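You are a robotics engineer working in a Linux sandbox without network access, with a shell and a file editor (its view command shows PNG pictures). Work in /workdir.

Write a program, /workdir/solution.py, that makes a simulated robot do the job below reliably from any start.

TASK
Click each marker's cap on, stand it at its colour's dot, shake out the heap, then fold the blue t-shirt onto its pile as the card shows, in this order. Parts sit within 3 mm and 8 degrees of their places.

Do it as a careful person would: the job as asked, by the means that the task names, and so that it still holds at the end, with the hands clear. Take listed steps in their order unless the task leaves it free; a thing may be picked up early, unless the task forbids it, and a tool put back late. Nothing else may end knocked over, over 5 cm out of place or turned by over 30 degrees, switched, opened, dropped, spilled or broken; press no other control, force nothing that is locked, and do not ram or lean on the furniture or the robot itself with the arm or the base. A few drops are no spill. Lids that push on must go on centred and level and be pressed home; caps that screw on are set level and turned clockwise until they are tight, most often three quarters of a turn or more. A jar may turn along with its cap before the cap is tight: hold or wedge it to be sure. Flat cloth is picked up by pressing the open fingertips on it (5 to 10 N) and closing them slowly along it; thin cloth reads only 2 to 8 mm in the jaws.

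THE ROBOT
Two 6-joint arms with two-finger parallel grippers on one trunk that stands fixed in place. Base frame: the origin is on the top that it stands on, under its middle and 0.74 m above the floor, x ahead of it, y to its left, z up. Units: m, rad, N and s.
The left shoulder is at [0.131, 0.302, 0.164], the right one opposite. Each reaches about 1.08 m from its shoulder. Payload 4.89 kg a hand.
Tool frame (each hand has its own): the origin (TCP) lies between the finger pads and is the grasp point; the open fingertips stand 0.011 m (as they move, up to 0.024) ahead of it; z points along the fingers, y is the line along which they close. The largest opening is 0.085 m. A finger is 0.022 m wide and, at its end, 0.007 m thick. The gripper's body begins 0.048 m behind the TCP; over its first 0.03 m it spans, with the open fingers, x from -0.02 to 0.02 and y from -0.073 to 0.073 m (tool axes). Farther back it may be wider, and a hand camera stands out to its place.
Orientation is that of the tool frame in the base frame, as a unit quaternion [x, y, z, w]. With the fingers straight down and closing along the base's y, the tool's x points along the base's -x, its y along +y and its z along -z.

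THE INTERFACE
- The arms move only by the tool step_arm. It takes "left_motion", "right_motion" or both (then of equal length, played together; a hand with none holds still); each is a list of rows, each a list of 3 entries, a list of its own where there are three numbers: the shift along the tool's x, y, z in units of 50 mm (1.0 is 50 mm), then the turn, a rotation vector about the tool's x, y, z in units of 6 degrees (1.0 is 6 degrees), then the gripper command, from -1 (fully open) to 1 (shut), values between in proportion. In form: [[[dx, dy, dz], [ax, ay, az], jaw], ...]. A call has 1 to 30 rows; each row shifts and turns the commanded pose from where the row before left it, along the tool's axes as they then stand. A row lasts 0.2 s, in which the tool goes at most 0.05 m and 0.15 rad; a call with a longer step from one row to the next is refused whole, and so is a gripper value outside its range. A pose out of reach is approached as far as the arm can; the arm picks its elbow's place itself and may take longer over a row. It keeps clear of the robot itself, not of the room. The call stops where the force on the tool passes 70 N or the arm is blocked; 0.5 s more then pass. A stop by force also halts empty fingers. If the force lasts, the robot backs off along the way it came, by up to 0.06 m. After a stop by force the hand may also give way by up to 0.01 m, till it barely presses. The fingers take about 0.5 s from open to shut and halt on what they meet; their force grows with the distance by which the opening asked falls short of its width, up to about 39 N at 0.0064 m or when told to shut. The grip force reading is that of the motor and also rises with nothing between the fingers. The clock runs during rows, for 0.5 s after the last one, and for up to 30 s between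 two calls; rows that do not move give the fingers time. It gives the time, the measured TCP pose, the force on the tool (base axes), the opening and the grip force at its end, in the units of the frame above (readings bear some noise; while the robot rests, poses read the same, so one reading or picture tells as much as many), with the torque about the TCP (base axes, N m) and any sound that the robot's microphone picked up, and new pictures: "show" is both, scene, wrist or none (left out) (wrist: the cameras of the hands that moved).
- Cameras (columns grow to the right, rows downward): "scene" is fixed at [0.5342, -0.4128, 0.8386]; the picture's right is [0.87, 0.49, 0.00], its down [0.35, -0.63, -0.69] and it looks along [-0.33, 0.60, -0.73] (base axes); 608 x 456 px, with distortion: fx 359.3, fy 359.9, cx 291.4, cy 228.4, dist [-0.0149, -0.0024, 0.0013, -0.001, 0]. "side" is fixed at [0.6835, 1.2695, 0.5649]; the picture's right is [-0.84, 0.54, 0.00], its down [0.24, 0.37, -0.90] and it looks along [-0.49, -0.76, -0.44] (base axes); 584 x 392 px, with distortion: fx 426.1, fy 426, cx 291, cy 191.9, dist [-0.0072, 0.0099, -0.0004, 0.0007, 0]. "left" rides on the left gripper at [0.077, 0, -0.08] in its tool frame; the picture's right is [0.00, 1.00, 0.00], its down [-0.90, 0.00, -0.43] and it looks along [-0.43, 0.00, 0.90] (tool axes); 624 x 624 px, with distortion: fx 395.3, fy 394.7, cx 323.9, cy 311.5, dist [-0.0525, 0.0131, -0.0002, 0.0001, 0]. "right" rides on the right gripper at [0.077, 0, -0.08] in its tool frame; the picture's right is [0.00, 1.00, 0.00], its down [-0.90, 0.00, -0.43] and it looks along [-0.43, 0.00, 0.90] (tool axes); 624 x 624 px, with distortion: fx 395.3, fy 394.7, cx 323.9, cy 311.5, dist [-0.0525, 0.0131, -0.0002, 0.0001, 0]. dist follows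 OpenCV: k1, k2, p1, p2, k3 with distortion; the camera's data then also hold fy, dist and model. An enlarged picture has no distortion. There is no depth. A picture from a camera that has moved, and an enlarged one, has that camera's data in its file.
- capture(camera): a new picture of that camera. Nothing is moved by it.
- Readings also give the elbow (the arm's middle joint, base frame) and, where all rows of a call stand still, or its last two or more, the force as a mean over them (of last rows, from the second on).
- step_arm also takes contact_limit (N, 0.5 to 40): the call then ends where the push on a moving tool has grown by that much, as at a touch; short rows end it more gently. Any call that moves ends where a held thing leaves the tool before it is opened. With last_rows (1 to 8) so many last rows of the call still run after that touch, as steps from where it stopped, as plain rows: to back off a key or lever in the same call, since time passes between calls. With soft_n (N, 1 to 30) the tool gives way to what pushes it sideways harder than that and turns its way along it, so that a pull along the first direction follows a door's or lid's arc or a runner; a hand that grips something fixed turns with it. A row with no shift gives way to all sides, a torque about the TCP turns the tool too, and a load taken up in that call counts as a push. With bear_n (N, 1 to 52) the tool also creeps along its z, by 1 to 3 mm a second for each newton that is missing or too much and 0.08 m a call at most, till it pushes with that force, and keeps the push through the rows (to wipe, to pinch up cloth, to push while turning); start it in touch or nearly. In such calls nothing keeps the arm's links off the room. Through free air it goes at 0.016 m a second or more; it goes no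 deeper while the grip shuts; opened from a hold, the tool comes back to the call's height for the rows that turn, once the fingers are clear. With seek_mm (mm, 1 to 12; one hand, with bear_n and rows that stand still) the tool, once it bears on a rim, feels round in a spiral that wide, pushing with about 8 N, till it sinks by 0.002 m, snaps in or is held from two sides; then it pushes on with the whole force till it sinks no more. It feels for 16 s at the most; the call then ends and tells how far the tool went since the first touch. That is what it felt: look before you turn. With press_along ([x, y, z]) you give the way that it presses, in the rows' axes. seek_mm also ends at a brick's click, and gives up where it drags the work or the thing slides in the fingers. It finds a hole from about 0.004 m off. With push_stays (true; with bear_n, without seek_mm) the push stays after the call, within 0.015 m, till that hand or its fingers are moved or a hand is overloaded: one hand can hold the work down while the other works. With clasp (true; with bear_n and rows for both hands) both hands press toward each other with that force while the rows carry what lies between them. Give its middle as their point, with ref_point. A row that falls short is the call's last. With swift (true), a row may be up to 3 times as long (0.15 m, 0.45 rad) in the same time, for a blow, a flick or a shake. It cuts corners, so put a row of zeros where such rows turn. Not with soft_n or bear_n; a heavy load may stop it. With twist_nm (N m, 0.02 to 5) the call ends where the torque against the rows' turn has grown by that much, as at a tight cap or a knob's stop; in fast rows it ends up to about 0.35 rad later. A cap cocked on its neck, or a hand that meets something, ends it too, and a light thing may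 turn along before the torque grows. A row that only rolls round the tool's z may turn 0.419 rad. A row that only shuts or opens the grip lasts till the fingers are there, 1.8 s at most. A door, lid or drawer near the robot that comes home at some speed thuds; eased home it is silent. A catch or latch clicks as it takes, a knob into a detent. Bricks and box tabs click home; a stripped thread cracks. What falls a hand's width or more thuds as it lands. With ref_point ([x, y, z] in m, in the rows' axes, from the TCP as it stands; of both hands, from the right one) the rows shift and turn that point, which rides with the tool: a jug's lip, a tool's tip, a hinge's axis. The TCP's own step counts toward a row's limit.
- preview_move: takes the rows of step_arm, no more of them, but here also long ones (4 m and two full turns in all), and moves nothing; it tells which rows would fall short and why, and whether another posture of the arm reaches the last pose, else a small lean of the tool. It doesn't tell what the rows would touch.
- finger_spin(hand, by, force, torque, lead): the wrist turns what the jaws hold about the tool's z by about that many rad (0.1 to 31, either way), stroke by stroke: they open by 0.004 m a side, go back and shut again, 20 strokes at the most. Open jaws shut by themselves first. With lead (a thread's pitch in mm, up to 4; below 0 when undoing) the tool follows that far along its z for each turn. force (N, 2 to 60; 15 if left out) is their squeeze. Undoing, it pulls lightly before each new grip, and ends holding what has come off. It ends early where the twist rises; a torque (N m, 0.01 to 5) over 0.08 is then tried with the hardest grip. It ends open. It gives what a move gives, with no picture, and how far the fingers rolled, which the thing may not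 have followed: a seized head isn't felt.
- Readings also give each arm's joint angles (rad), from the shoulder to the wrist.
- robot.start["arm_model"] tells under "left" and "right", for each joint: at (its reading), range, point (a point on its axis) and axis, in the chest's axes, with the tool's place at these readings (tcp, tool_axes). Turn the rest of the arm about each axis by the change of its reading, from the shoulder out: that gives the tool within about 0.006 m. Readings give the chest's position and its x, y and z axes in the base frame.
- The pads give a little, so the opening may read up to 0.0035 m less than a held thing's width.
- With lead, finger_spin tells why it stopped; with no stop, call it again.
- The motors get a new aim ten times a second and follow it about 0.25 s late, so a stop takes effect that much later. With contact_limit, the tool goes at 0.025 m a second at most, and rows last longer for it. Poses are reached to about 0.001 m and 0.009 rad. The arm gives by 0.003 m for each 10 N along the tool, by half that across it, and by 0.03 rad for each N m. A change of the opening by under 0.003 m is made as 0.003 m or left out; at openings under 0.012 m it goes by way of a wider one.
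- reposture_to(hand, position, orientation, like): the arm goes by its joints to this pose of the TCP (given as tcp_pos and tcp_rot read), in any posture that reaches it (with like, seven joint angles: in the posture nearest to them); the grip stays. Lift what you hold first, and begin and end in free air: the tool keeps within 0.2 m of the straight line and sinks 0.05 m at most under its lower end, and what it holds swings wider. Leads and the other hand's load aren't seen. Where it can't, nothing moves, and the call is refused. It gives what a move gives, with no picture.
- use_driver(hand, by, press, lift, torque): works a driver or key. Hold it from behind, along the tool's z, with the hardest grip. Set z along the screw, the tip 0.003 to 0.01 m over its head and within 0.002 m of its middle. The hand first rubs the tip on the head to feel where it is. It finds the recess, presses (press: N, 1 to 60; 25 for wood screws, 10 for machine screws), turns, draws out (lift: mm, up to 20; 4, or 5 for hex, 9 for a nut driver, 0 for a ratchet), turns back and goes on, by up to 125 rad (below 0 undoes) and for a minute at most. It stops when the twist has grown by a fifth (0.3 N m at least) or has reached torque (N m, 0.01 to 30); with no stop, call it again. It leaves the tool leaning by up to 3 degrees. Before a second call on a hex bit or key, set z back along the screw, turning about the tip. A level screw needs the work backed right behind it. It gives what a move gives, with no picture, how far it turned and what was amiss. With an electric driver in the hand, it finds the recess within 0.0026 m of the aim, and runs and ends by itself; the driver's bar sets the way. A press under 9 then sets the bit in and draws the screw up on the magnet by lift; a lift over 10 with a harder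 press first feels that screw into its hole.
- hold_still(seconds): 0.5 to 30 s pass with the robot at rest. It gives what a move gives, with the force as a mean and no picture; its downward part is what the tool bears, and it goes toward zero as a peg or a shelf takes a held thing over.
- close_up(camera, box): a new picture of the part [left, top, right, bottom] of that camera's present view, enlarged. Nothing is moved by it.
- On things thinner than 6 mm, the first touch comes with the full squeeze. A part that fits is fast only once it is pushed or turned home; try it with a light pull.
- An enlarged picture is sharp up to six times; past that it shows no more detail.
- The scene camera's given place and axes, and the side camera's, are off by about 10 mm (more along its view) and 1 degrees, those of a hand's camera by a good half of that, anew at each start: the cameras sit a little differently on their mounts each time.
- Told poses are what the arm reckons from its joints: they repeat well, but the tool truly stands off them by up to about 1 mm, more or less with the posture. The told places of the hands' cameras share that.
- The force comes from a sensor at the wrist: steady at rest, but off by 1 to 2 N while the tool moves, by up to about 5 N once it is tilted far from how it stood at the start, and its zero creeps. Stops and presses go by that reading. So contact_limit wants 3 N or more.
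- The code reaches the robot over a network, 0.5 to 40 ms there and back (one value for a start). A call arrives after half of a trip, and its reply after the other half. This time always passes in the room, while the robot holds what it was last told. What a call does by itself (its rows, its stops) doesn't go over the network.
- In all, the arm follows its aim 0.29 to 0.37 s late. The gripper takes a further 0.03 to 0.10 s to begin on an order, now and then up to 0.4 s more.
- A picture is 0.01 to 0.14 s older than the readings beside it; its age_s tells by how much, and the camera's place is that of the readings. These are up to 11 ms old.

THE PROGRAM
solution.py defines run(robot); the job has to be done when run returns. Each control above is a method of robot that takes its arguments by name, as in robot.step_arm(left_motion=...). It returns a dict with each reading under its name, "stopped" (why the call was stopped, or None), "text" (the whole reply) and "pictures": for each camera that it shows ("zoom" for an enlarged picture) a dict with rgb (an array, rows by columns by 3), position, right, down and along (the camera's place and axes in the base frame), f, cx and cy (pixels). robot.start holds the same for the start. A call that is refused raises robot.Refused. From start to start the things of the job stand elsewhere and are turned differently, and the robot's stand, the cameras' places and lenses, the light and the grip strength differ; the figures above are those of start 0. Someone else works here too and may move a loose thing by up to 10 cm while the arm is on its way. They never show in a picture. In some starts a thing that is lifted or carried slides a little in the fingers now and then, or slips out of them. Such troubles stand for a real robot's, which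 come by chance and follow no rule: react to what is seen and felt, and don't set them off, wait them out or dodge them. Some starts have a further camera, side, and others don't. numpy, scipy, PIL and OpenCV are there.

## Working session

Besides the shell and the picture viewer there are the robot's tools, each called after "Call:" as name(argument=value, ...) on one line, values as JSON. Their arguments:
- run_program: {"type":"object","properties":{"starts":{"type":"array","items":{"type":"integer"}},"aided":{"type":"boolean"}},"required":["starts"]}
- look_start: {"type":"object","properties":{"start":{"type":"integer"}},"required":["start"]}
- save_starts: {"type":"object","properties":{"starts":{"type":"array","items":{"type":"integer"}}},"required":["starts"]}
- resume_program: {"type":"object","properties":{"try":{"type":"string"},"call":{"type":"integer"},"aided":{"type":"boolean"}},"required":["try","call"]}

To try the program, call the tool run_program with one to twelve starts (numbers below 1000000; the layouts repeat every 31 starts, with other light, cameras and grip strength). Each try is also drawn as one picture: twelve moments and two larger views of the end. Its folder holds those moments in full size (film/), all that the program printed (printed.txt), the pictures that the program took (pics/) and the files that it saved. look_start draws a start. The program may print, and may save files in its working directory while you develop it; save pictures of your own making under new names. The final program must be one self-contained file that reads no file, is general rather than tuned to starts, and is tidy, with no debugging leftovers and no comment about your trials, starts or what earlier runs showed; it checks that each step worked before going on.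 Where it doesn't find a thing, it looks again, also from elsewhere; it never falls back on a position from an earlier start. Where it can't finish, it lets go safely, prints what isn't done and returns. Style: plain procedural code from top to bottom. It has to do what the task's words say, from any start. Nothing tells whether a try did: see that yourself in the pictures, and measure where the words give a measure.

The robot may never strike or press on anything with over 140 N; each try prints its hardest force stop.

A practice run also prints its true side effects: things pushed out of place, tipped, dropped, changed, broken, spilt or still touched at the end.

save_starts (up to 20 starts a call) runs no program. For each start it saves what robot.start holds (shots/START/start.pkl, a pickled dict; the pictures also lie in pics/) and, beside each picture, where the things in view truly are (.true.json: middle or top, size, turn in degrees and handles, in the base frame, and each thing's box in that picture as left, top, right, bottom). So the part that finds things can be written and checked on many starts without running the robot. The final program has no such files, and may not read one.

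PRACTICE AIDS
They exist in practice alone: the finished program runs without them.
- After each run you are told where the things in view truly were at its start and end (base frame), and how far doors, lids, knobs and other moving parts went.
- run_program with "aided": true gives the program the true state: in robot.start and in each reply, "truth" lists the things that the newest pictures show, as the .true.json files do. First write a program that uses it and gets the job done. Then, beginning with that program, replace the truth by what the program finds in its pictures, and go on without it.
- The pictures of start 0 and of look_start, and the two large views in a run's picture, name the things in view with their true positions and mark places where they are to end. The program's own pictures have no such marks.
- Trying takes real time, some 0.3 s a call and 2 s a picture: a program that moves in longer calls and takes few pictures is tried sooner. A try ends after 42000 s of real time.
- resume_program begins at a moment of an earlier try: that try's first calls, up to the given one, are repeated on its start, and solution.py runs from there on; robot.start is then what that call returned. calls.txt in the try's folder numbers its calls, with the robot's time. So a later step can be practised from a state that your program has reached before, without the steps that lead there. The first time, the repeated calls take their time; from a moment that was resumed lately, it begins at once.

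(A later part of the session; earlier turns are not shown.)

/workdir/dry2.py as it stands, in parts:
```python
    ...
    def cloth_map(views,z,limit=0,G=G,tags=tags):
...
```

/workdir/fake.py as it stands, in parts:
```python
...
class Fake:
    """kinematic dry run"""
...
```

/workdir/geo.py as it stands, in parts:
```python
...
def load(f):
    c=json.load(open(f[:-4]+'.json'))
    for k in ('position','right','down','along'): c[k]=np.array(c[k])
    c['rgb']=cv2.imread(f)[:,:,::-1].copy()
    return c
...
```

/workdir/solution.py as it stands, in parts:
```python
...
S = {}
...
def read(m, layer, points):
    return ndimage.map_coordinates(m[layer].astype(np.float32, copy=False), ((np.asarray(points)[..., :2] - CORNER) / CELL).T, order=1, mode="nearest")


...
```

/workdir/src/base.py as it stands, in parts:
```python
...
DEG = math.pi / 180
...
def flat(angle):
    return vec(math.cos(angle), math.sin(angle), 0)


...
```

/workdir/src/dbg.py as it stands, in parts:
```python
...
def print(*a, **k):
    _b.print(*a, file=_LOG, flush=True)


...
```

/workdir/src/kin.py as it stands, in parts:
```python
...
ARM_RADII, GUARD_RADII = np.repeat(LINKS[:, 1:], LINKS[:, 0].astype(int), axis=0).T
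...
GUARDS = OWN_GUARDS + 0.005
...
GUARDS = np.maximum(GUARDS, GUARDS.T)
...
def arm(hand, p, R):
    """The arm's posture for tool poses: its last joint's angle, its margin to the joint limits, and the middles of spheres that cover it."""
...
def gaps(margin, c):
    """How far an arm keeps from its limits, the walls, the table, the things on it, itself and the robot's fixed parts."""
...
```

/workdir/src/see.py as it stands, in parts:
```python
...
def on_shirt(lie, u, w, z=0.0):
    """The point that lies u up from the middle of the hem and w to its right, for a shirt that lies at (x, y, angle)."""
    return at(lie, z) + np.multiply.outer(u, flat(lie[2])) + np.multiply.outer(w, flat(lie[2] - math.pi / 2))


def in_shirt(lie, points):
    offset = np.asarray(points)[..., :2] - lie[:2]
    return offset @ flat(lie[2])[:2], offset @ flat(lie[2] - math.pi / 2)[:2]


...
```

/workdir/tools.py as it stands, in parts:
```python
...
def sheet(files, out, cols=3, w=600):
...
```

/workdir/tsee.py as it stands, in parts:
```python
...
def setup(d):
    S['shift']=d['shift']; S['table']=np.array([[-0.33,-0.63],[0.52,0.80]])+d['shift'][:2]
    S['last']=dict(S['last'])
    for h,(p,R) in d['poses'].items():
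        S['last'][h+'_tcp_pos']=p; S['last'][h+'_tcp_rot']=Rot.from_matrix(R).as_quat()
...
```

View /workdir/tmp/a.png

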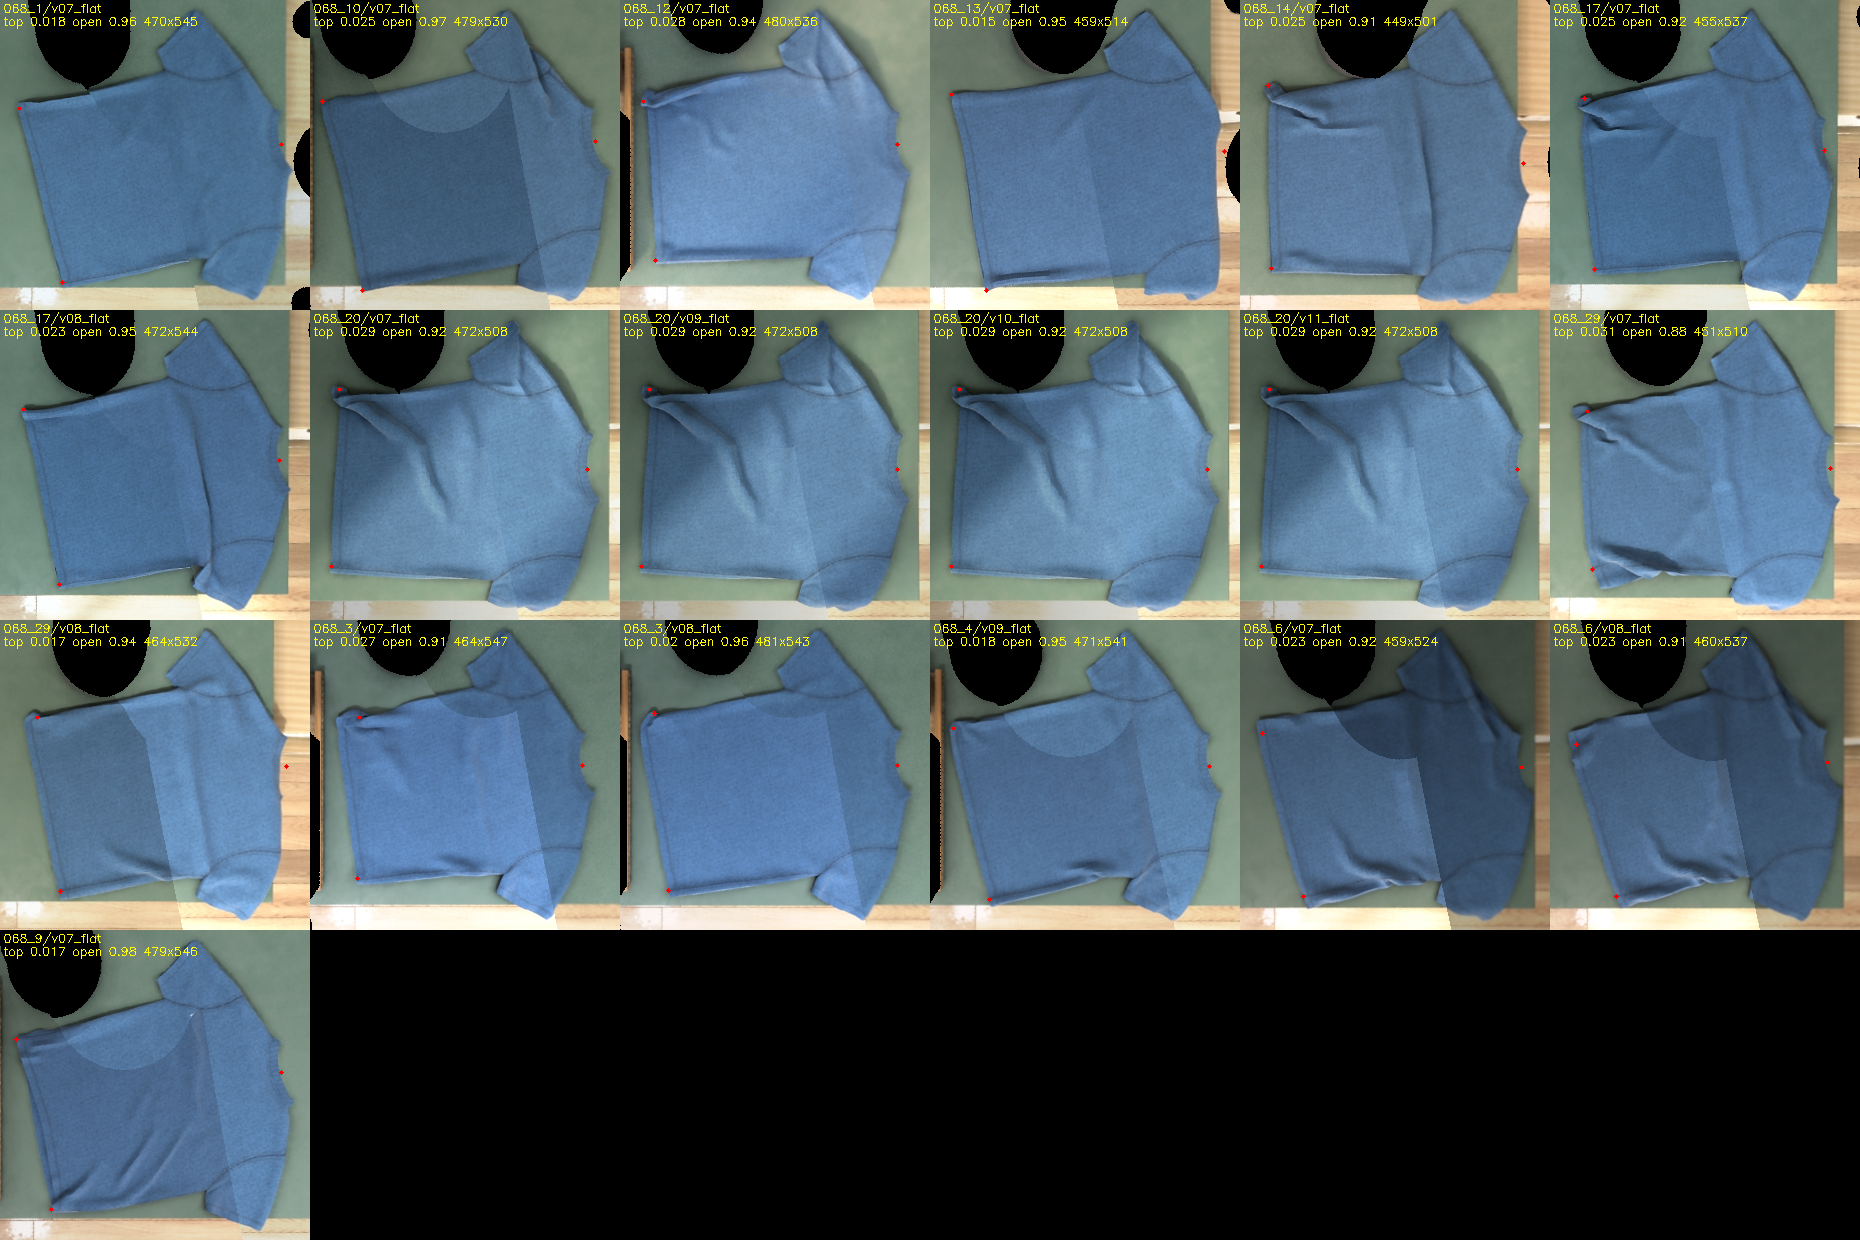

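```bash
cd /workdir; cat tsee.py; cat dry2.py; ls *.py; cat > t20.py <<'E'
from tsee import *
def P(a): return np.array(a[:3]), Rot.from_quat(a[3:]).as_matrix()
d=pickle.load(open('runs/068_start20/v07_flat.pkl','rb')); setup(d)
for l,r in [([0.006, 0.626, 0.064, 0.885, -0.245, 0.388, 0.076], [0.138, 0.319, 0.071, 0.772, -0.61, -0.12, -0.129]),([0.26, 0.566, 0.176, 0.828, -0.511, 0.192, 0.125], [0.378, 0.267, 0.199, 0.749, -0.663, 0.004, 0.005]),([0.26, 0.566, 0.176, 0.828, -0.511, 0.192, 0.125], [0.378, 0.267, 0.173, 0.749, -0.663, 0.004, 0.005])]:
    _,ml,cl=arm('left',*P(l)); _,mr,cr=arm('right',*P(r))
    D=np.linalg.norm(cl[:,None]-cr,axis=2)-GUARDS
    print('gaps',gaps(ml,cl),gaps(mr,cr),'apart',D.min(),[(np.unravel_index(k,D.shape),round(D.flat[k],3)) for k in np.argsort(D.ravel())[:4]])
    x,y,z=cr.T; b=np.hypot(np.hypot(x-0.06,np.abs(y)-0.42),np.maximum(z-0.18,0))
    print(np.c_[np.arange(40),cr,b,ARM_RADII,GUARD_RADII][27:])
E
python t20.py
```

```text
import sys, pickle, numpy as np, time, glob, cv2
from tools import sheet
G={}
exec(''.join(open('src/'+f).read() for f in ['base.py','kin.py','cam.py','rods.py','markers.py','cloth.py','see.py']),G)
globals().update(G)
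np.set_printoptions(precision=3,suppress=True,linewidth=200)
class R_: start=pickle.load(open('shots/0/start.pkl','rb'))
begin(R_)
def setup(d):
    S['shift']=d['shift']; S['table']=np.array([[-0.33,-0.63],[0.52,0.80]])+d['shift'][:2]
    S['last']=dict(S['last'])
    for h,(p,R) in d['poses'].items():
        S['last'][h+'_tcp_pos']=p; S['last'][h+'_tcp_rot']=Rot.from_matrix(R).as_quat()
def draw(m,marks=(),text='',box=None):
    im=np.ascontiguousarray(m['rgb'][:,:,::-1]); im[(np.abs(m['outside'])<0.0012)&m['seen']]=(255,255,255)
    for pts,col in marks:
        for p in np.reshape(pts,(-1,3)): cv2.circle(im,tuple(((p[:2]-CORNER)/CELL).round().astype(int)[::-1].tolist()),1,col,-1)
    lo=((np.array(box or [-0.1,0.18])+[0,S['shift'][1]]-CORNER)/CELL).astype(int)
    im=im[lo[0]:lo[0]+360,lo[1]:lo[1]+340].copy()
    for k,t in enumerate(text.split('\n')): cv2.putText(im,t,(3,13+14*k),0,0.42,(0,255,255),1)
    return im
if __name__=='__main__':
    ims=[]
    for f in [f for a in sys.argv[1:] for f in sorted(glob.glob(a))]:
        d=pickle.load(open(f,'rb')); setup(d)
        views=d.get('views') or [dict(d['v'],hidden=hidden_in(d['v'],True))]
        t=time.time(); m=cloth_map(views,0.003); t1=time.time()
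        if m is None: print(f,'none'); continue
        res=[(match(m,*side_piece(s)),s) for s in (1,-1)]
        (lie,miss),s=max(res,key=lambda r:agreement(r[0][1],0.008))
        e=outline([1,-1])[0]; l2,m2=refine(m,lie,e)
        txt=f"{f[5:].replace('start','')[:-4]} s{s} {[round(agreement(r[0][1],0.008),2) for r in res]}\nflat {agreement(m2,0.012):.2f} print {print_area(m)*1e4:.0f} ang {lie[2]/DEG:.0f}"
        print(txt.replace('\n',' '),f'{t1-t:.1f} {time.time()-t1:.1f}')
        ims.append(draw(m,[(on_shirt(lie,*e.T),(0,0,255))],txt))
    sheet(ims,'tmp/a.png',4,340)
"""kinematic dry run of the cloth steps with drawn maps"""
import sys, os, numpy as np, traceback, cv2
from fake import Fake
np.set_printoptions(precision=3,suppress=True,linewidth=200)
for n in sys.argv[1:]:
    os.environ['START']=n
    G={}
    exec(open('solution.py').read(),G)
    f=Fake(int(n)%31,G); f.thick=0.007
    tags=[]
    G['keep']=lambda tag,views: tags.append(tag)
    G['film']=lambda *a: None
    G['say']=lambda t='': print('!!',tags[-1],t) if t.startswith('pinch') else None
    G['print']=lambda *a: print('!!',*a) if a[0] in ('CRASH','open','STUCK') else None
    G['print_area']=lambda m: 0.001*(tags[-1] in ('diag','pile') or (os.environ.get('FLIP') and tags.count('flat')==1) or 0)
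    def cloth_map(views,z,limit=0,G=G,tags=tags):
        S=G['S']; sh=S['shift']; tag=tags[-1]; H=G['HALF_SHIRT']; full=np.vstack([H,(H*[1,-1])[::-1]]); lie=G['best_lie'](); W=G['HALF_WIDTH']
        if tag=='heap': poly=np.array([(-.04,.87),(.14,.92),(.13,1.04),(-0.02,1.01)])+sh[:2]+[float(os.environ.get('HX',0)),0]
        elif tag=='tail': poly=np.array([(.47,.05),(.4,.3),(.25,.3),(.38,.04)])+[sh[0],max(.31,.31+sh[1])]
        elif tag in('pile','bare'): poly=np.array([(-1,-1),(1,-1),(1,1),(-1,1)])*[.122,.1075]+[.35,.081]+sh[:2]
        else:
            if tag=='diag': lie=np.array([.174+sh[0]+.27*max(sh[1],0),max(.29,.27+sh[1])+.03,1.36+max(sh[1],0)]); full=np.vstack([H[1:],(H*[1,-1])[:4:-1]])
            if tag=='one': full=np.clip(full,[-1,-W],[1,1])
            if tag in('strip','dragged'): full=np.clip(full,[-1,-W],[1,W])
            if tag=='half': full=np.clip(full,[.235,-W],[1,W])
            if tag in('half','dragged'): lie=np.r_[G['on_shirt']((S['table'][1,0]-0.105,0.248+sh[1],1.745),-0.235,0)[:2],1.745]
            poly=G['on_shirt'](lie,*full.T)[:,:2]
        body=np.zeros(G['CELLS'],np.uint8); cv2.fillPoly(body,[((poly-G['CORNER'])/0.002)[:,::-1].round().astype(np.int32)],1); body=body>0
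        nd=G['ndimage']
        return dict(rgb=np.zeros((*body.shape,3),np.uint8),seen=np.ones_like(body),body=body,points=G['CORNER']+0.002*np.argwhere(body),outside=np.where(body,.5-nd.distance_transform_edt(body),nd.distance_transform_edt(~body)-.5)*.002)
    G['cloth_map']=cloth_map
    def hl(G=G):
        G['approach']({"right": G['lookout']("right", G['at'](G['tip_of']('left'), 0.3), 0.5, (90, 75, 105), None, (80, 70, 60))}); return 0.38
    G['hanging_length']=hl
    print('!! start',n)
    G['run'](f)
    print('!! time',f.r['time'])
all.py
aside.py
both.py
both2.py
cal.py
cal2.py
cal3.py
chk.py
dry.py
dry2.py
dry3.py
drym.py
fake.py
feas.py
feas2.py
feas3.py
geo.py
meet.py
off.py
pile.py
ptop.py
reach2.py
reach3.py
solution.py
stats.py
t1.py
t10.py
t11.py
t2.py
t3.py
t4.py
t5.py
t6.py
t7.py
t8.py
t9.py
tools.py
top.py
trace.py
tsee.py
vis.py
gaps 0.053180770178047954 0.036253053258245294 apart 0.022423025312317407 [((np.int64(0), np.int64(34)), np.float64(0.022)), ((np.int64(0), np.int64(39)), np.float64(0.031)), ((np.int64(1), np.int64(34)), np.float64(0.052)), ((np.int64(1), np.int64(39)), np.float64(0.057))]
[[27.     0.122  0.168  0.274  0.276  0.046  0.053]
 [28.     0.135  0.207  0.288  0.25   0.046  0.053]
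 [29.     0.145  0.227  0.321  0.254  0.044  0.043]
 [30.     0.144  0.239  0.287  0.226  0.044  0.043]
 [31.     0.143  0.252  0.252  0.201  0.044  0.043]
 [32.     0.142  0.265  0.217  0.179  0.044  0.043]
 [33.     0.141  0.278  0.183  0.164  0.044  0.043]
 [34.     0.14   0.291  0.148  0.152  0.044  0.043]
 [35.     0.15   0.248  0.151  0.194  0.028  0.022]
 [36.     0.159  0.213  0.133  0.229  0.028  0.022]
 [37.     0.193  0.313  0.123  0.171  0.018  0.018]
 [38.     0.086  0.289  0.117  0.134  0.018  0.018]
 [39.     0.138  0.319  0.071  0.128  0.012  0.03 ]]
gaps 0.04499815915809699 0.05382678739935837 apart -0.004088512900764896 [((np.int64(12), np.int64(26)), np.float64(-0.004)), ((np.int64(12), np.int64(27)), np.float64(-0.0)), ((np.int64(12), np.int64(28)), np.float64(0.026)), ((np.int64(12), np.int64(25)), np.float64(0.032))]
[[27.     0.335  0.209  0.442  0.435  0.046  0.053]
 [28.     0.36   0.244  0.441  0.435  0.046  0.053]
 [29.     0.378  0.27   0.466  0.453  0.044  0.043]
 [30.     0.378  0.27   0.429  0.431  0.044  0.043]
 [31.     0.378  0.269  0.392  0.411  0.044  0.043]
 [32.     0.378  0.269  0.355  0.393  0.044  0.043]
 [33.     0.378  0.269  0.318  0.378  0.044  0.043]
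 [34.     0.378  0.268  0.281  0.367  0.044  0.043]
 [35.     0.383  0.229  0.299  0.394  0.028  0.022]
 [36.     0.388  0.189  0.295  0.417  0.028  0.022]
 [37.     0.433  0.274  0.251  0.406  0.018  0.018]
 [38.     0.323  0.261  0.251  0.316  0.018  0.018]
 [39.     0.378  0.267  0.199  0.353  0.012  0.03 ]]
gaps 0.04499815915809699 0.052111145369835105 apart 0.009241217977587618 [((np.int64(12), np.int64(26)), np.float64(0.009)), ((np.int64(12), np.int64(27)), np.float64(0.013)), ((np.int64(12), np.int64(28)), np.float64(0.038)), ((np.int64(12), np.int64(25)), np.float64(0.042))]
[[27.     0.335  0.209  0.416  0.42   0.046  0.053]
 [28.     0.36   0.244  0.415  0.42   0.046  0.053]
 [29.     0.378  0.27   0.44   0.437  0.044  0.043]
 [30.     0.378  0.27   0.403  0.416  0.044  0.043]
 [31.     0.378  0.269  0.366  0.398  0.044  0.043]
 [32.     0.378  0.269  0.329  0.382  0.044  0.043]
 [33.     0.378  0.269  0.292  0.37   0.044  0.043]
 [34.     0.378  0.268  0.255  0.36   0.044  0.043]
 [35.     0.383  0.229  0.273  0.387  0.028  0.022]
 [36.     0.388  0.189  0.269  0.411  0.028  0.022]
 [37.     0.433  0.274  0.225  0.403  0.018  0.018]
 [38.     0.323  0.261  0.225  0.311  0.018  0.018]
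 [39.     0.378  0.267  0.173  0.353  0.012  0.03 ]]
```

```bash
cd /workdir; diff <(sed -n '1,/^def fold_hem/p' src/shirt_v1.py) <(sed -n '1,/^def fold_hem/p' src/shirt.py) | grep '^<' | cut -c1-200 | head -70; sed -n '/^def inward/,/^$/p' src/cloth_v4.py src/see.py; cat fake.py
```

```text
< HALF_WIDTH, CREASE, NECK = 0.089, 0.235, 0.476
<     """The shirt on the table, seen by both hands' cameras."""
<     m = cloth_map(views, z)
<     if m is None:
<         raise Stuck("the shirt isn't on the table")
<     return m
<     return np.minimum(spot, at(S["table"][1] - 0.012, 0))
< def edge_at(m, point, way, depth=0.004):
< def end_hold(m, way):
<     end = corner_at(m, X, way, np.inf)
<     return on_table(end + 0.008 * inward(m, end))
< def release(width, hands=HANDS):
<     go({h: (*pose(h), width) for h in hands} | {"rows": 3}, {h: (pose(h)[0] - 0.06 * pose(h)[1][:, 2], pose(h)[1]) for h in hands} | {"step": 0.025})
< def shake_out(m, spot, closing=None):
<     tail, way = vec(edge - 0.15, 0.31 + dy, 0), flat(110 * DEG)
<     follow(pinch(m, {"left": [spot, at(spot, 0.3), at((spot + tail) / 2 + 0.08 * X, 0.6), at(tail + 0.07 * way, 0.66)]}, closing, 0.03))
<     follow(plan({"left": [at(tail, length + 0.02), at(tail + 0.10 * way, length - 0.06), at(tail + 0.40 * way, max(0.05, length - 0.33))]}))
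<     spot = end_hold(m, -way)
<     slack = over_the_edge(length - 0.04, 0.37)
<     pinch(m, {"right": [spot, at(spot, 0.22), slack["right"]]})
<     release(0.03)
<     (cuff, off_cuff), front, end = cuff_hold(m, lie, side, 0.345), over_the_edge(0, 0.37)["right"], on_shirt(goal, 0.012, -0.162)
<     stops = [(front, flat(93 * DEG), 90), (at(front, 0.14), flat(95 * DEG), 90), (at(end + 0.33 * out, 0.10), up, 60), (at(end + 0.2 * out, 0.06), up, 25),
<              (at(end + 0.06 * out, 0.035), up, 8), (at(end, 0.007), up, 0)]
<     for hand, spot, far, turned in [("right", hem_hold(m, lie, side), 0, turn), ("left", cuff, 1, turn + V["flip turn"] * (side > 0))]:
<         points = [np.r_[p + far * (0.365 * along + 0.075 * (math.sin(slope * DEG) * Z - math.cos(slope * DEG) * out)), turned * min(1, (k + 1) / 3)]
<                   for k, (p, along, slope) in enumerate(stops)]
<         tracks[hand] = [spot, at(spot, 0.22)] + stroked(points, -0.03 * out)
<     legs = pinch(m, tracks, {"right": side * ways(lie)[1], "left": off_cuff})
<     follow(legs[:2])
<     lay(legs[2:], 0.048)
< def find_shirt():
<     """The shirt wherever it lies, a spot by which to lift it if it isn't on the table, and the way in which to pinch it there."""
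<     if not S.get("lifted"):
<         for x, y, heading in [(0.02, 0.95, 200), (0.2, 0.95, 160), (-0.1, 0.95, 240)]:
<             approach({"left": lookout("left", vec(x, y, -0.04) + S["shift"], 0.38, (heading, heading + 30, heading - 30), rest()), "right": (*rest(), OPEN)})
<             views = [glance("left")]
<             keep("heap", views)  #D
<             m = cloth_map(views, -0.03)
<             if m and m["points"][:, 1].mean() > S["table"][1, 1] + 0.03:
<                 way = flat(S["dice"].uniform(165, 200) * DEG)
<                 return m, at(edge_at(m, at(m["points"].mean(0), 0) + 0.09 * way, way, 0.008), -0.04)
<     return inspect(), None
< def lay_open():
<     m, spot = find_shirt()
<         if spot is None:
<             if len(sides) == 2 and not face_up and agreement(misses, 0.012) > 0.82 and abs(lie[2] / DEG - 100) < 15:
<         if spot is None and sides:
<         else:
<             shake_out(m, end_hold(m, flat(S["dice"].uniform(260, 300) * DEG)) if spot is None else spot)
<             S["tag"] = "diag"  #D
<         m, spot = inspect(), None
< def checked(m, lie, edge, what):
<     """The lie near this one at which the shirt has this outline."""
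<     lie, misses = refine(m, lie, edge)
<     print("check", what, lie, f"{agreement(misses, 0.008):.2f} {agreement(misses, 0.015):.2f} {np.nanmin(misses):.3f} {np.nanmax(misses):.3f}")  #D
<     if agreement(misses, 0.015) < V["least"]:
<         raise Stuck(what + " isn't straight")
<     return lie
< 
< 
<     """Folds this side of the shirt, with its sleeve, onto the back; the inner side comes first."""
<     for hand, spot, crease, turn, pull, stroke in [("right", hem_hold(m, lie, side), HALF_WIDTH, 0, -0.004, -out),
<                                                    ("left", cuff, HALF_WIDTH - 0.008 * (side > 0), 70 * side, 0.008, off_cuff - 2 * (off_cuff @ out) * out)]:
<         flap = side * in_shirt(lie, spot)[1] - crease
<         arc = [np.r_[spot - across * flap * out + pull * up + (0.007 * across + high * flap) * Z, turn * across / 2] for across, high in [(1, 0.92), (2, 0)]]
<     lay(pinch(m, tracks, {"right": out, "left": off_cuff}), 0.025)
<     return m, checked(m, lie, np.clip(outline([1, -1])[0], [-1, -HALF_WIDTH], [1, HALF_WIDTH if side > 0 else 1]), "a side's fold")
def inward(m, spot):
    return at(unit(m["points"][np.linalg.norm(m["points"] - spot[:2], axis=1) < 0.035].mean(0) - spot[:2]), 0)

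import pickle, json, glob, numpy as np, math
from scipy.spatial.transform import Rotation as Rot
class Fake:
    """kinematic dry run"""
    class Refused(Exception): pass
    def __init__(s,n=0,G=None):
        s.start=pickle.load(open(f'shots/{n}/start.pkl','rb')); s.G=G
        T={}
        for f in glob.glob(f'shots/{n}/pics/*.true.json'):
            for t in json.load(open(f))['things']: T[t['name']+str(t['centre'])]=t
        s.start['truth']=list(T.values())
        s.r=dict(s.start); s.n=0; s.hook=None; s.thick=0.0188
    def step_arm(s,left_motion=None,right_motion=None,swift=False,**kw):
        r=dict(s.r); s.n+=1; G=s.G
        M={h:m for h,m in (('left',left_motion),('right',right_motion)) if m}
        n=len(list(M.values())[0]); assert n<=30 and all(len(m)==n for m in M.values())
        P={h:np.array(r[h+'_tcp_pos'],float) for h in ('left','right')}; R={h:Rot.from_quat(r[h+'_tcp_rot']).as_matrix() for h in P}
        worst={}
        if kw.get('contact_limit')==3 and len(M)==2: n=min(n,14)
        for k in range(n):
            for h in M:
                d,a,j=M[h][k]; m=3 if swift else 1
                assert np.linalg.norm(d)<=1.0001*m,(d,)
                assert np.linalg.norm(a)*math.radians(6)<=0.1501*m or (abs(a[0])+abs(a[1])<1e-6 and abs(a[2])*math.radians(6)<0.419),(a,)
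                old=G['arm'](h,P[h],R[h])[0]
                P[h]=P[h]+R[h]@np.array(d)*0.05; R[h]=R[h]@Rot.from_rotvec(np.array(a)*math.radians(6)).as_matrix()
                if abs(G['arm'](h,P[h],R[h])[0]-old)>1: print('!! roll wrap',s.n,h,k)
                r[h+'_gripper_width']=max(s.thick,(1-j)/2*0.085)
            for h in M:
                o=G['OTHER'][h]
                for key,v in dict(gaps=G['gaps'](*G['arm'](h,P[h],R[h])[1:]),other=G['apart'](G['arm'](h,P[h],R[h])[2],G['arm'](o,P[o],R[o])[2])).items():
                    if v<worst.get((h,key),(0.004,))[0]: worst[(h,key)]=(round(float(v),3),k)
        for h in M:
            r[h+'_tcp_pos']=P[h].round(4).tolist(); r[h+'_tcp_rot']=Rot.from_matrix(R[h]).as_quat().tolist()
        if worst: print(f'!! call {s.n} ({n} rows) close',worst,{h:P[h].round(2).tolist() for h in M})
        r['time']=round(r['time']+0.2*n+0.5,1); r['stopped']='touch' if kw.get('contact_limit')==3 and len(M)==2 else None; r['text']='click'; s.r=r
        return r
    def hold_still(s,seconds):
        s.r=dict(s.r); s.r['time']+=seconds; return s.r
    def capture(s,camera):
        camera=camera
        return dict(pictures={camera:s.start["pictures"]["left"]},truth=s.start['truth'],stopped=None)
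    def close_up(s,camera,box):
        return dict(pictures={'zoom':s.start['pictures'][camera]},stopped=None)
```

```bash
cd /workdir; cat > t21.py <<'E'
from tsee import *
ims=[]
for f in sorted(glob.glob('runs/066*/v*dragged.pkl'))[:4]+['runs/068_start13/v01_barestereo.pkl']+glob.glob('runs/068_start13/v*_stereo.pkl'):
    d=pickle.load(open(f,'rb'))
    for v in d['views'][:2]: ims.append(np.ascontiguousarray(v['rgb'][:,:,::-1]))
sheet(ims,'tmp/a.png',4,420)
E
python t21.py
```

```text
(no output)
```

View /workdir/tmp/a.png

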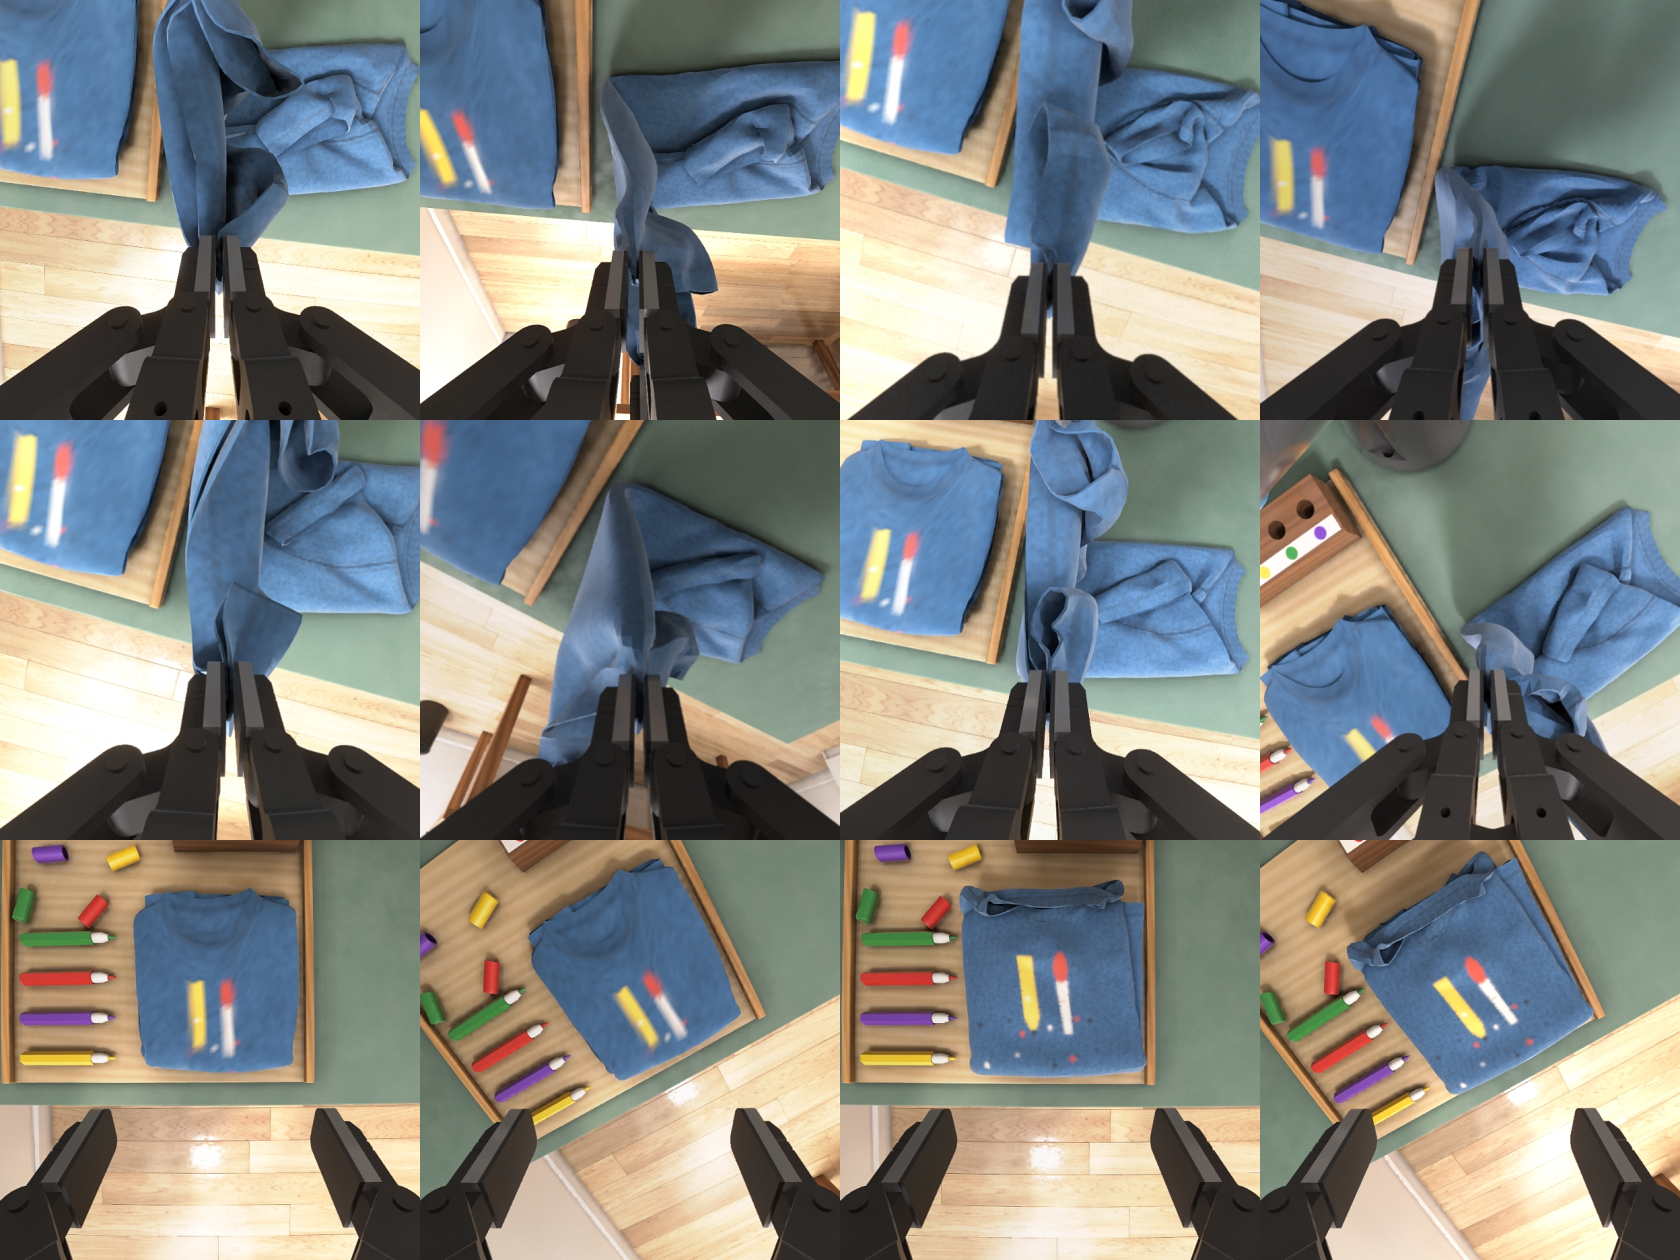

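```bash
cd /workdir; for s in 10 13 29; do grep -E "^pile|truth hang l" runs/068_start$s/log.txt | cut -c1-220; grep "truth pile" runs/068_start$s/log.txt | sed -E "s/.*'own_corners'/own/" | cut -c1-220; done; grep -h "^pile" runs/068_start*/log.txt | cut -c1-100; cat > t22.py <<'E'
from tsee import *
import json
for n in (10,13,29,1,3):
    T={t['name']+str(t['centre']):t for f in glob.glob(f'shots/{n}/pics/*.true.json') for t in json.load(open(f))['things']}
    print(n,[(t['name'],t['centre'],t.get('size'),t.get('turn_deg',t.get('turn'))) for t in T.values() if 'fold' in t['name'] or 'pile' in t['name'] or 'board' in t['name']])
E
python t22.py
```

```text
pile [ 0.002 -0.     0.   ] 181.1017061471939 (226.15049743652344, 203.53927612304688)
pile [ 0.002 -0.     0.   ] 181.1017061471939 (226.18893432617188, 203.57772827148438)
   truth hang l [0.485 0.26  0.276] [91.  0.] r [0.488 0.105 0.275] [271.   0.] [[0.467, 0.126, 0.281], [0.458, 0.24, 0.29]] [0.51, 0.181, 0.259] 0.314
own: [[0.391, 0.208, 0.078], [0.308, 0.215, 0.097], [0.388, 0.159, 0.065], [0.375, 0.209, 0.075]], 'lies_open': 0.26, 'neck': [0.345, 0.276, 0.052]}
own: [[0.274, 0.128, 0.058], [0.25, 0.219, 0.052], [0.338, 0.129, 0.064], [0.295, 0.153, 0.054]], 'lies_open': 0.27, 'neck': [0.224, 0.176, 0.046]}
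pile [0.002 0.    0.   ] 181.0230301618576 (226.0353546142578, 203.53895568847656)
pile [0.002 0.    0.   ] 181.04162669181824 (225.99900817871094, 203.38455200195312)
   truth hang l [0.485 0.059 0.275] [91. -0.] r [ 0.488 -0.095  0.276] [271.   0.] [[0.487, -0.044, 0.293], [0.478, 0.017, 0.304]] [0.509, -0.025, 0.265] 0.311
own: [[0.371, 0.018, 0.072], [0.319, 0.024, 0.065], [0.412, -0.029, 0.059], [0.401, 0.007, 0.071]], 'lies_open': 0.29, 'neck': [0.35, 0.079, 0.052]}
own: [[0.26, -0.05, 0.061], [0.258, 0.006, 0.062], [0.332, -0.08, 0.072], [0.283, -0.071, 0.059]], 'lies_open': 0.25, 'neck': [0.277, -0.033, 0.079]}
pile [ 0.002 -0.001  0.   ] 180.98776042461395 (226.0009307861328, 201.8321075439453)
pile [ 0.002 -0.001  0.   ] 181.1017061471939 (226.1120147705078, 201.80882263183594)
   truth hang l [0.486 0.11  0.276] [91. -0.] r [ 0.488 -0.046  0.277] [271.   0.] [[0.465, 0.002, 0.281], [0.475, 0.077, 0.281]] [0.509, 0.013, 0.264] 0.312
own: [[0.371, 0.049, 0.072], [0.299, 0.057, 0.075], [0.372, -0.012, 0.065], [0.347, 0.036, 0.087]], 'lies_open': 0.26, 'neck': [0.359, 0.127, 0.052]}
own: [[0.28, 0.003, 0.054], [0.278, 0.068, 0.06], [0.36, 0.018, 0.07], [0.308, 0.024, 0.054]], 'lies_open': 0.28, 'neck': [0.225, 0.003, 0.041]}
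pile [ 0.002 -0.     0.   ] 181.0230301618576 (226.21389770507812, 203.61036682128906)
pile [ 0.002 -0.     0.   ] 181.00508606433868 (226.14065551757812, 203.51254272460938)
pile [ 0.002 -0.     0.   ] 181.1017061471939 (226.15049743652344, 203.53927612304688)
pile [ 0.002 -0.     0.   ] 181.1017061471939 (226.18893432617188, 203.57772827148438)
pile [0. 0. 0.] 180.0 (202.0, 228.0)
pile [ 0.001 -0.001  0.   ] 180.0 (204.0, 226.0)
pile [0.002 0.    0.   ] 181.0230301618576 (226.0353546142578, 203.53895568847656)
pile [0.002 0.    0.   ] 181.04162669181824 (225.99900817871094, 203.38455200195312)
pile [0.003 0.001 0.   ] 181.06091177463531 (224.22084045410156, 201.74319458007812)
pile [ 0.002 -0.     0.   ] 181.04162681102753 (227.88958740234375, 203.74813842773438)
pile [ 0.002 -0.     0.   ] 181.04162681102753 (227.88958740234375, 203.6754150390625)
pile [ 0.002 -0.     0.   ] 181.0230301618576 (226.0710906982422, 203.6460723876953)
pile [0.002 0.    0.   ] 181.04162657260895 (226.1080780029297, 203.6390380859375)
pile [ 0.002 -0.001  0.   ] 180.98776042461395 (226.0009307861328, 201.8321075439453)
pile [ 0.002 -0.001  0.   ] 181.1017061471939 (226.1120147705078, 201.80882263183594)
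pile [ 0.001 -0.     0.   ] 180.0 (202.0, 226.0)
pile [ 0.001 -0.     0.   ] 180.0 (202.0, 226.0)
pile [0.001 0.    0.   ] 180.0 (202.0, 224.0)
pile [0.002 0.001 0.   ] 180.95484125614166 (225.83529663085938, 202.0052490234375)
pile [0.001 0.    0.   ] 180.98776042461395 (224.24256896972656, 203.41807556152344)
pile [0.002 0.001 0.   ] 181.08092415332794 (225.99749755859375, 201.775390625)
pile [ 0.001 -0.001  0.   ] 180.0 (202.0, 226.0)
pile [ 0.002 -0.001  0.   ] 181.00508606433868 (226.10556030273438, 203.54762268066406)
10 [('folded blue t-shirt', [0.35, 0.181, 0.04], [0.215, 0.244, 0.021], None), ('folded blue t-shirt', [0.342, 0.176, 0.019], [0.215, 0.244, 0.021], None), ('class board', [0.285, 0.098, 0.011], [0.43, 0.4, 0.021], None)]
13 [('folded blue t-shirt', [0.35, -0.019, 0.04], [0.215, 0.244, 0.021], None), ('folded blue t-shirt', [0.342, -0.024, 0.019], [0.215, 0.244, 0.021], None), ('class board', [0.285, -0.102, 0.011], [0.43, 0.4, 0.021], None)]
29 [('folded blue t-shirt', [0.35, 0.031, 0.04], [0.215, 0.244, 0.021], None), ('folded blue t-shirt', [0.342, 0.026, 0.019], [0.215, 0.244, 0.021], None), ('class board', [0.285, -0.052, 0.011], [0.43, 0.4, 0.021], None)]
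1 [('folded blue t-shirt', [0.35, 0.081, 0.04], [0.215, 0.244, 0.021], None), ('folded blue t-shirt', [0.342, 0.076, 0.019], [0.215, 0.244, 0.021], None), ('class board', [0.285, -0.002, 0.011], [0.43, 0.4, 0.021], None)]
3 [('folded blue t-shirt', [0.4, 0.131, 0.04], [0.215, 0.244, 0.021], None), ('folded blue t-shirt', [0.392, 0.126, 0.019], [0.215, 0.244, 0.021], None), ('class board', [0.335, 0.048, 0.011], [0.43, 0.4, 0.021], None)]
```

View /workdir/runs/068_start13/sheet.png

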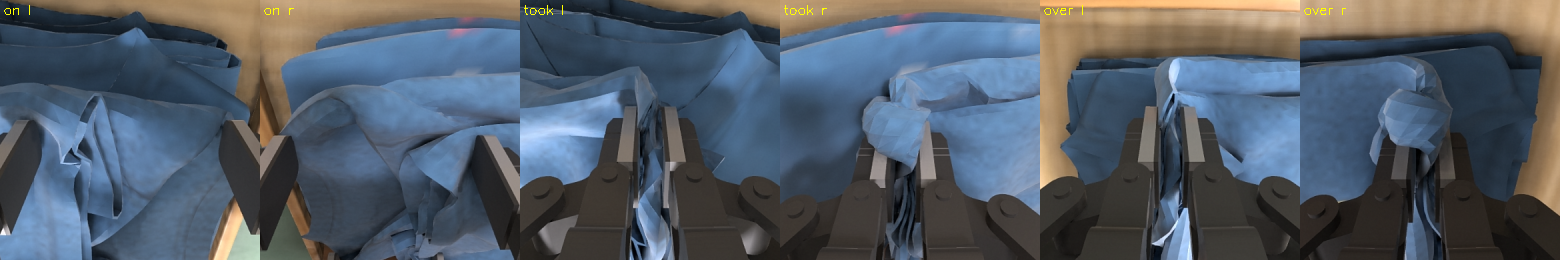

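```bash
cd /workdir; cat > t23.py <<'E'
from tsee import *
for f in sorted(glob.glob(f'runs/{sys.argv[1]}*/v*strip.pkl')):
    d=pickle.load(open(f,'rb')); setup(d); m=cloth_map(d['views'],0.005)
    (x,y),(a,b),ang=cv2.minAreaRect((m['points']*1000).astype(np.float32))
    if max(a,b)<440: continue
    ang=(55+(ang-55)%90)*DEG; lie=np.r_[on_shirt((x/1000,y/1000,ang),-0.243,0)[:2],ang]
    u,w=in_shirt(lie,m['points'])
    print(f[5:], [f"{w[abs(u-k)<0.01].min():.3f}/{w[abs(u-k)<0.01].max():.3f}" for k in (0.04,0.15,0.25,0.33,0.41)], np.round(in_shirt(lie,d['truth']['neck']),3))
E
python t23.py 066; python t23.py 068
```

```text
066_start13/v08_strip.pkl ['-0.079/0.085', '-0.083/0.085', '-0.086/0.082', '-0.081/0.082', '-0.075/0.086'] [0.476 0.01 ]
066_start3/v09_strip.pkl ['-0.095/0.096', '-0.088/0.095', '-0.076/0.091', '-0.093/0.084', '-0.096/0.080'] [ 0.47  -0.013]
066_start4/v08_strip.pkl ['-0.091/0.088', '-0.087/0.090', '-0.080/0.091', '-0.082/0.082', '-0.087/0.075'] [ 0.47 -0.01]
066_start9/v08_strip.pkl ['-0.086/0.088', '-0.088/0.088', '-0.088/0.088', '-0.088/0.084', '-0.088/0.078'] [ 0.472 -0.005]
068_start1/v09_strip.pkl ['-0.092/0.099', '-0.099/0.102', '-0.101/0.098', '-0.098/0.098', '-0.101/0.102'] [0.472 0.006]
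068_start10/v09_strip.pkl ['-0.099/0.090', '-0.097/0.098', '-0.094/0.099', '-0.097/0.096', '-0.099/0.092'] [ 0.472 -0.028]
068_start12/v09_strip.pkl ['-0.099/0.096', '-0.100/0.095', '-0.098/0.097', '-0.096/0.097', '-0.096/0.100'] [0.474 0.006]
068_start12/v11_strip.pkl ['-0.095/0.097', '-0.098/0.098', '-0.099/0.097', '-0.097/0.096', '-0.098/0.099'] [0.473 0.004]
068_start13/v09_strip.pkl ['-0.092/0.095', '-0.099/0.100', '-0.100/0.100', '-0.098/0.098', '-0.099/0.097'] [ 0.471 -0.009]
068_start17/v10_strip.pkl ['-0.093/0.099', '-0.096/0.098', '-0.098/0.093', '-0.099/0.088', '-0.097/0.099'] [ 0.474 -0.012]
068_start29/v10_strip.pkl ['-0.102/0.089', '-0.100/0.095', '-0.095/0.098', '-0.094/0.102', '-0.102/0.098'] [0.469 0.01 ]
068_start3/v10_strip.pkl ['-0.089/0.100', '-0.097/0.101', '-0.099/0.100', '-0.101/0.099', '-0.101/0.102'] [0.471 0.007]
068_start4/v11_strip.pkl ['-0.096/0.099', '-0.097/0.094', '-0.094/0.092', '-0.094/0.091', '-0.099/0.097'] [ 0.472 -0.003]
068_start4/v13_strip.pkl ['-0.101/0.101', '-0.100/0.096', '-0.097/0.094', '-0.095/0.091', '-0.099/0.098'] [ 0.474 -0.002]
068_start9/v09_strip.pkl ['-0.099/0.098', '-0.093/0.100', '-0.090/0.099', '-0.089/0.096', '-0.100/0.092'] [ 0.473 -0.011]
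068_start9/v11_strip.pkl ['-0.102/0.093', '-0.094/0.100', '-0.090/0.098', '-0.091/0.096', '-0.101/0.091'] [ 0.469 -0.013]
```

```bash
cd /workdir; cp src/cloth.py src/cloth_v5.py; cp src/shirt.py src/shirt_v2.py; cat > rep.py <<'E'
"""replay a step on saved maps with the fake robot: rep.py step glob"""
import sys, os, glob, pickle, numpy as np, time
from fake import Fake
from scipy.spatial.transform import Rotation as Rot
np.set_printoptions(precision=3,suppress=True,linewidth=200)
step=sys.argv[1]
for fn in [f for a in sys.argv[2:] for f in sorted(glob.glob('runs/'+a))]:
    n=int(fn.split('start')[1].split('/')[0]); G={}
    exec(open('solution.py').read(),G)
    f=Fake(n%31,G); f.thick=0.007; G['begin'](f); S=G['S']; G['V']={'least':0}
    d=pickle.load(open(fn,'rb'))
    for h,(p,R) in d['poses'].items(): f.r[h+'_tcp_pos']=p.tolist(); f.r[h+'_tcp_rot']=Rot.from_matrix(R).as_quat().tolist()
    S['last']=f.r
    G['film']=G['keep']=lambda *a: None
    G['say']=lambda t='': print('  ',t)
    G['print']=lambda *a: None
    m=G['old_map'](fn[5:]); print(fn); t=time.time()
    class Done(Exception): pass
    def stop(*a): raise Done
    G['inspect']=stop
    try:
        if step in('spread','flip'): s=1 if step=='flip' else -1; G['spread'](m,G['match'](m,*G['side_piece'](s))[0],s)
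        if step in('in','out'): G['fold_side'](m,G['match'](m,*G['outline']([1,-1]))[0],1 if step=='out' else -1)
    except Done: pass
    except G['Stuck'] as e: print('   STUCK',e)
    print(f'   cpu {time.time()-t:.1f}')
E
python rep.py spread '068_start14/v07*' '068_start20/v07*'
```

```text
runs/068_start14/v07_flat.pkl
   pinch r[277.  -0.] l[292.  44.] cost 25
!! call 5 (20 rows) close {('left', 'other'): (-0.004, 9), ('right', 'other'): (-0.004, 9)} {'left': [0.54, 0.6, 0.47], 'right': [0.56, 0.24, 0.4]}
   cpu 2.4
runs/068_start20/v07_flat.pkl
   pinch r[275. -15.] l[330.  46.] cost 28
   cpu 2.4
```

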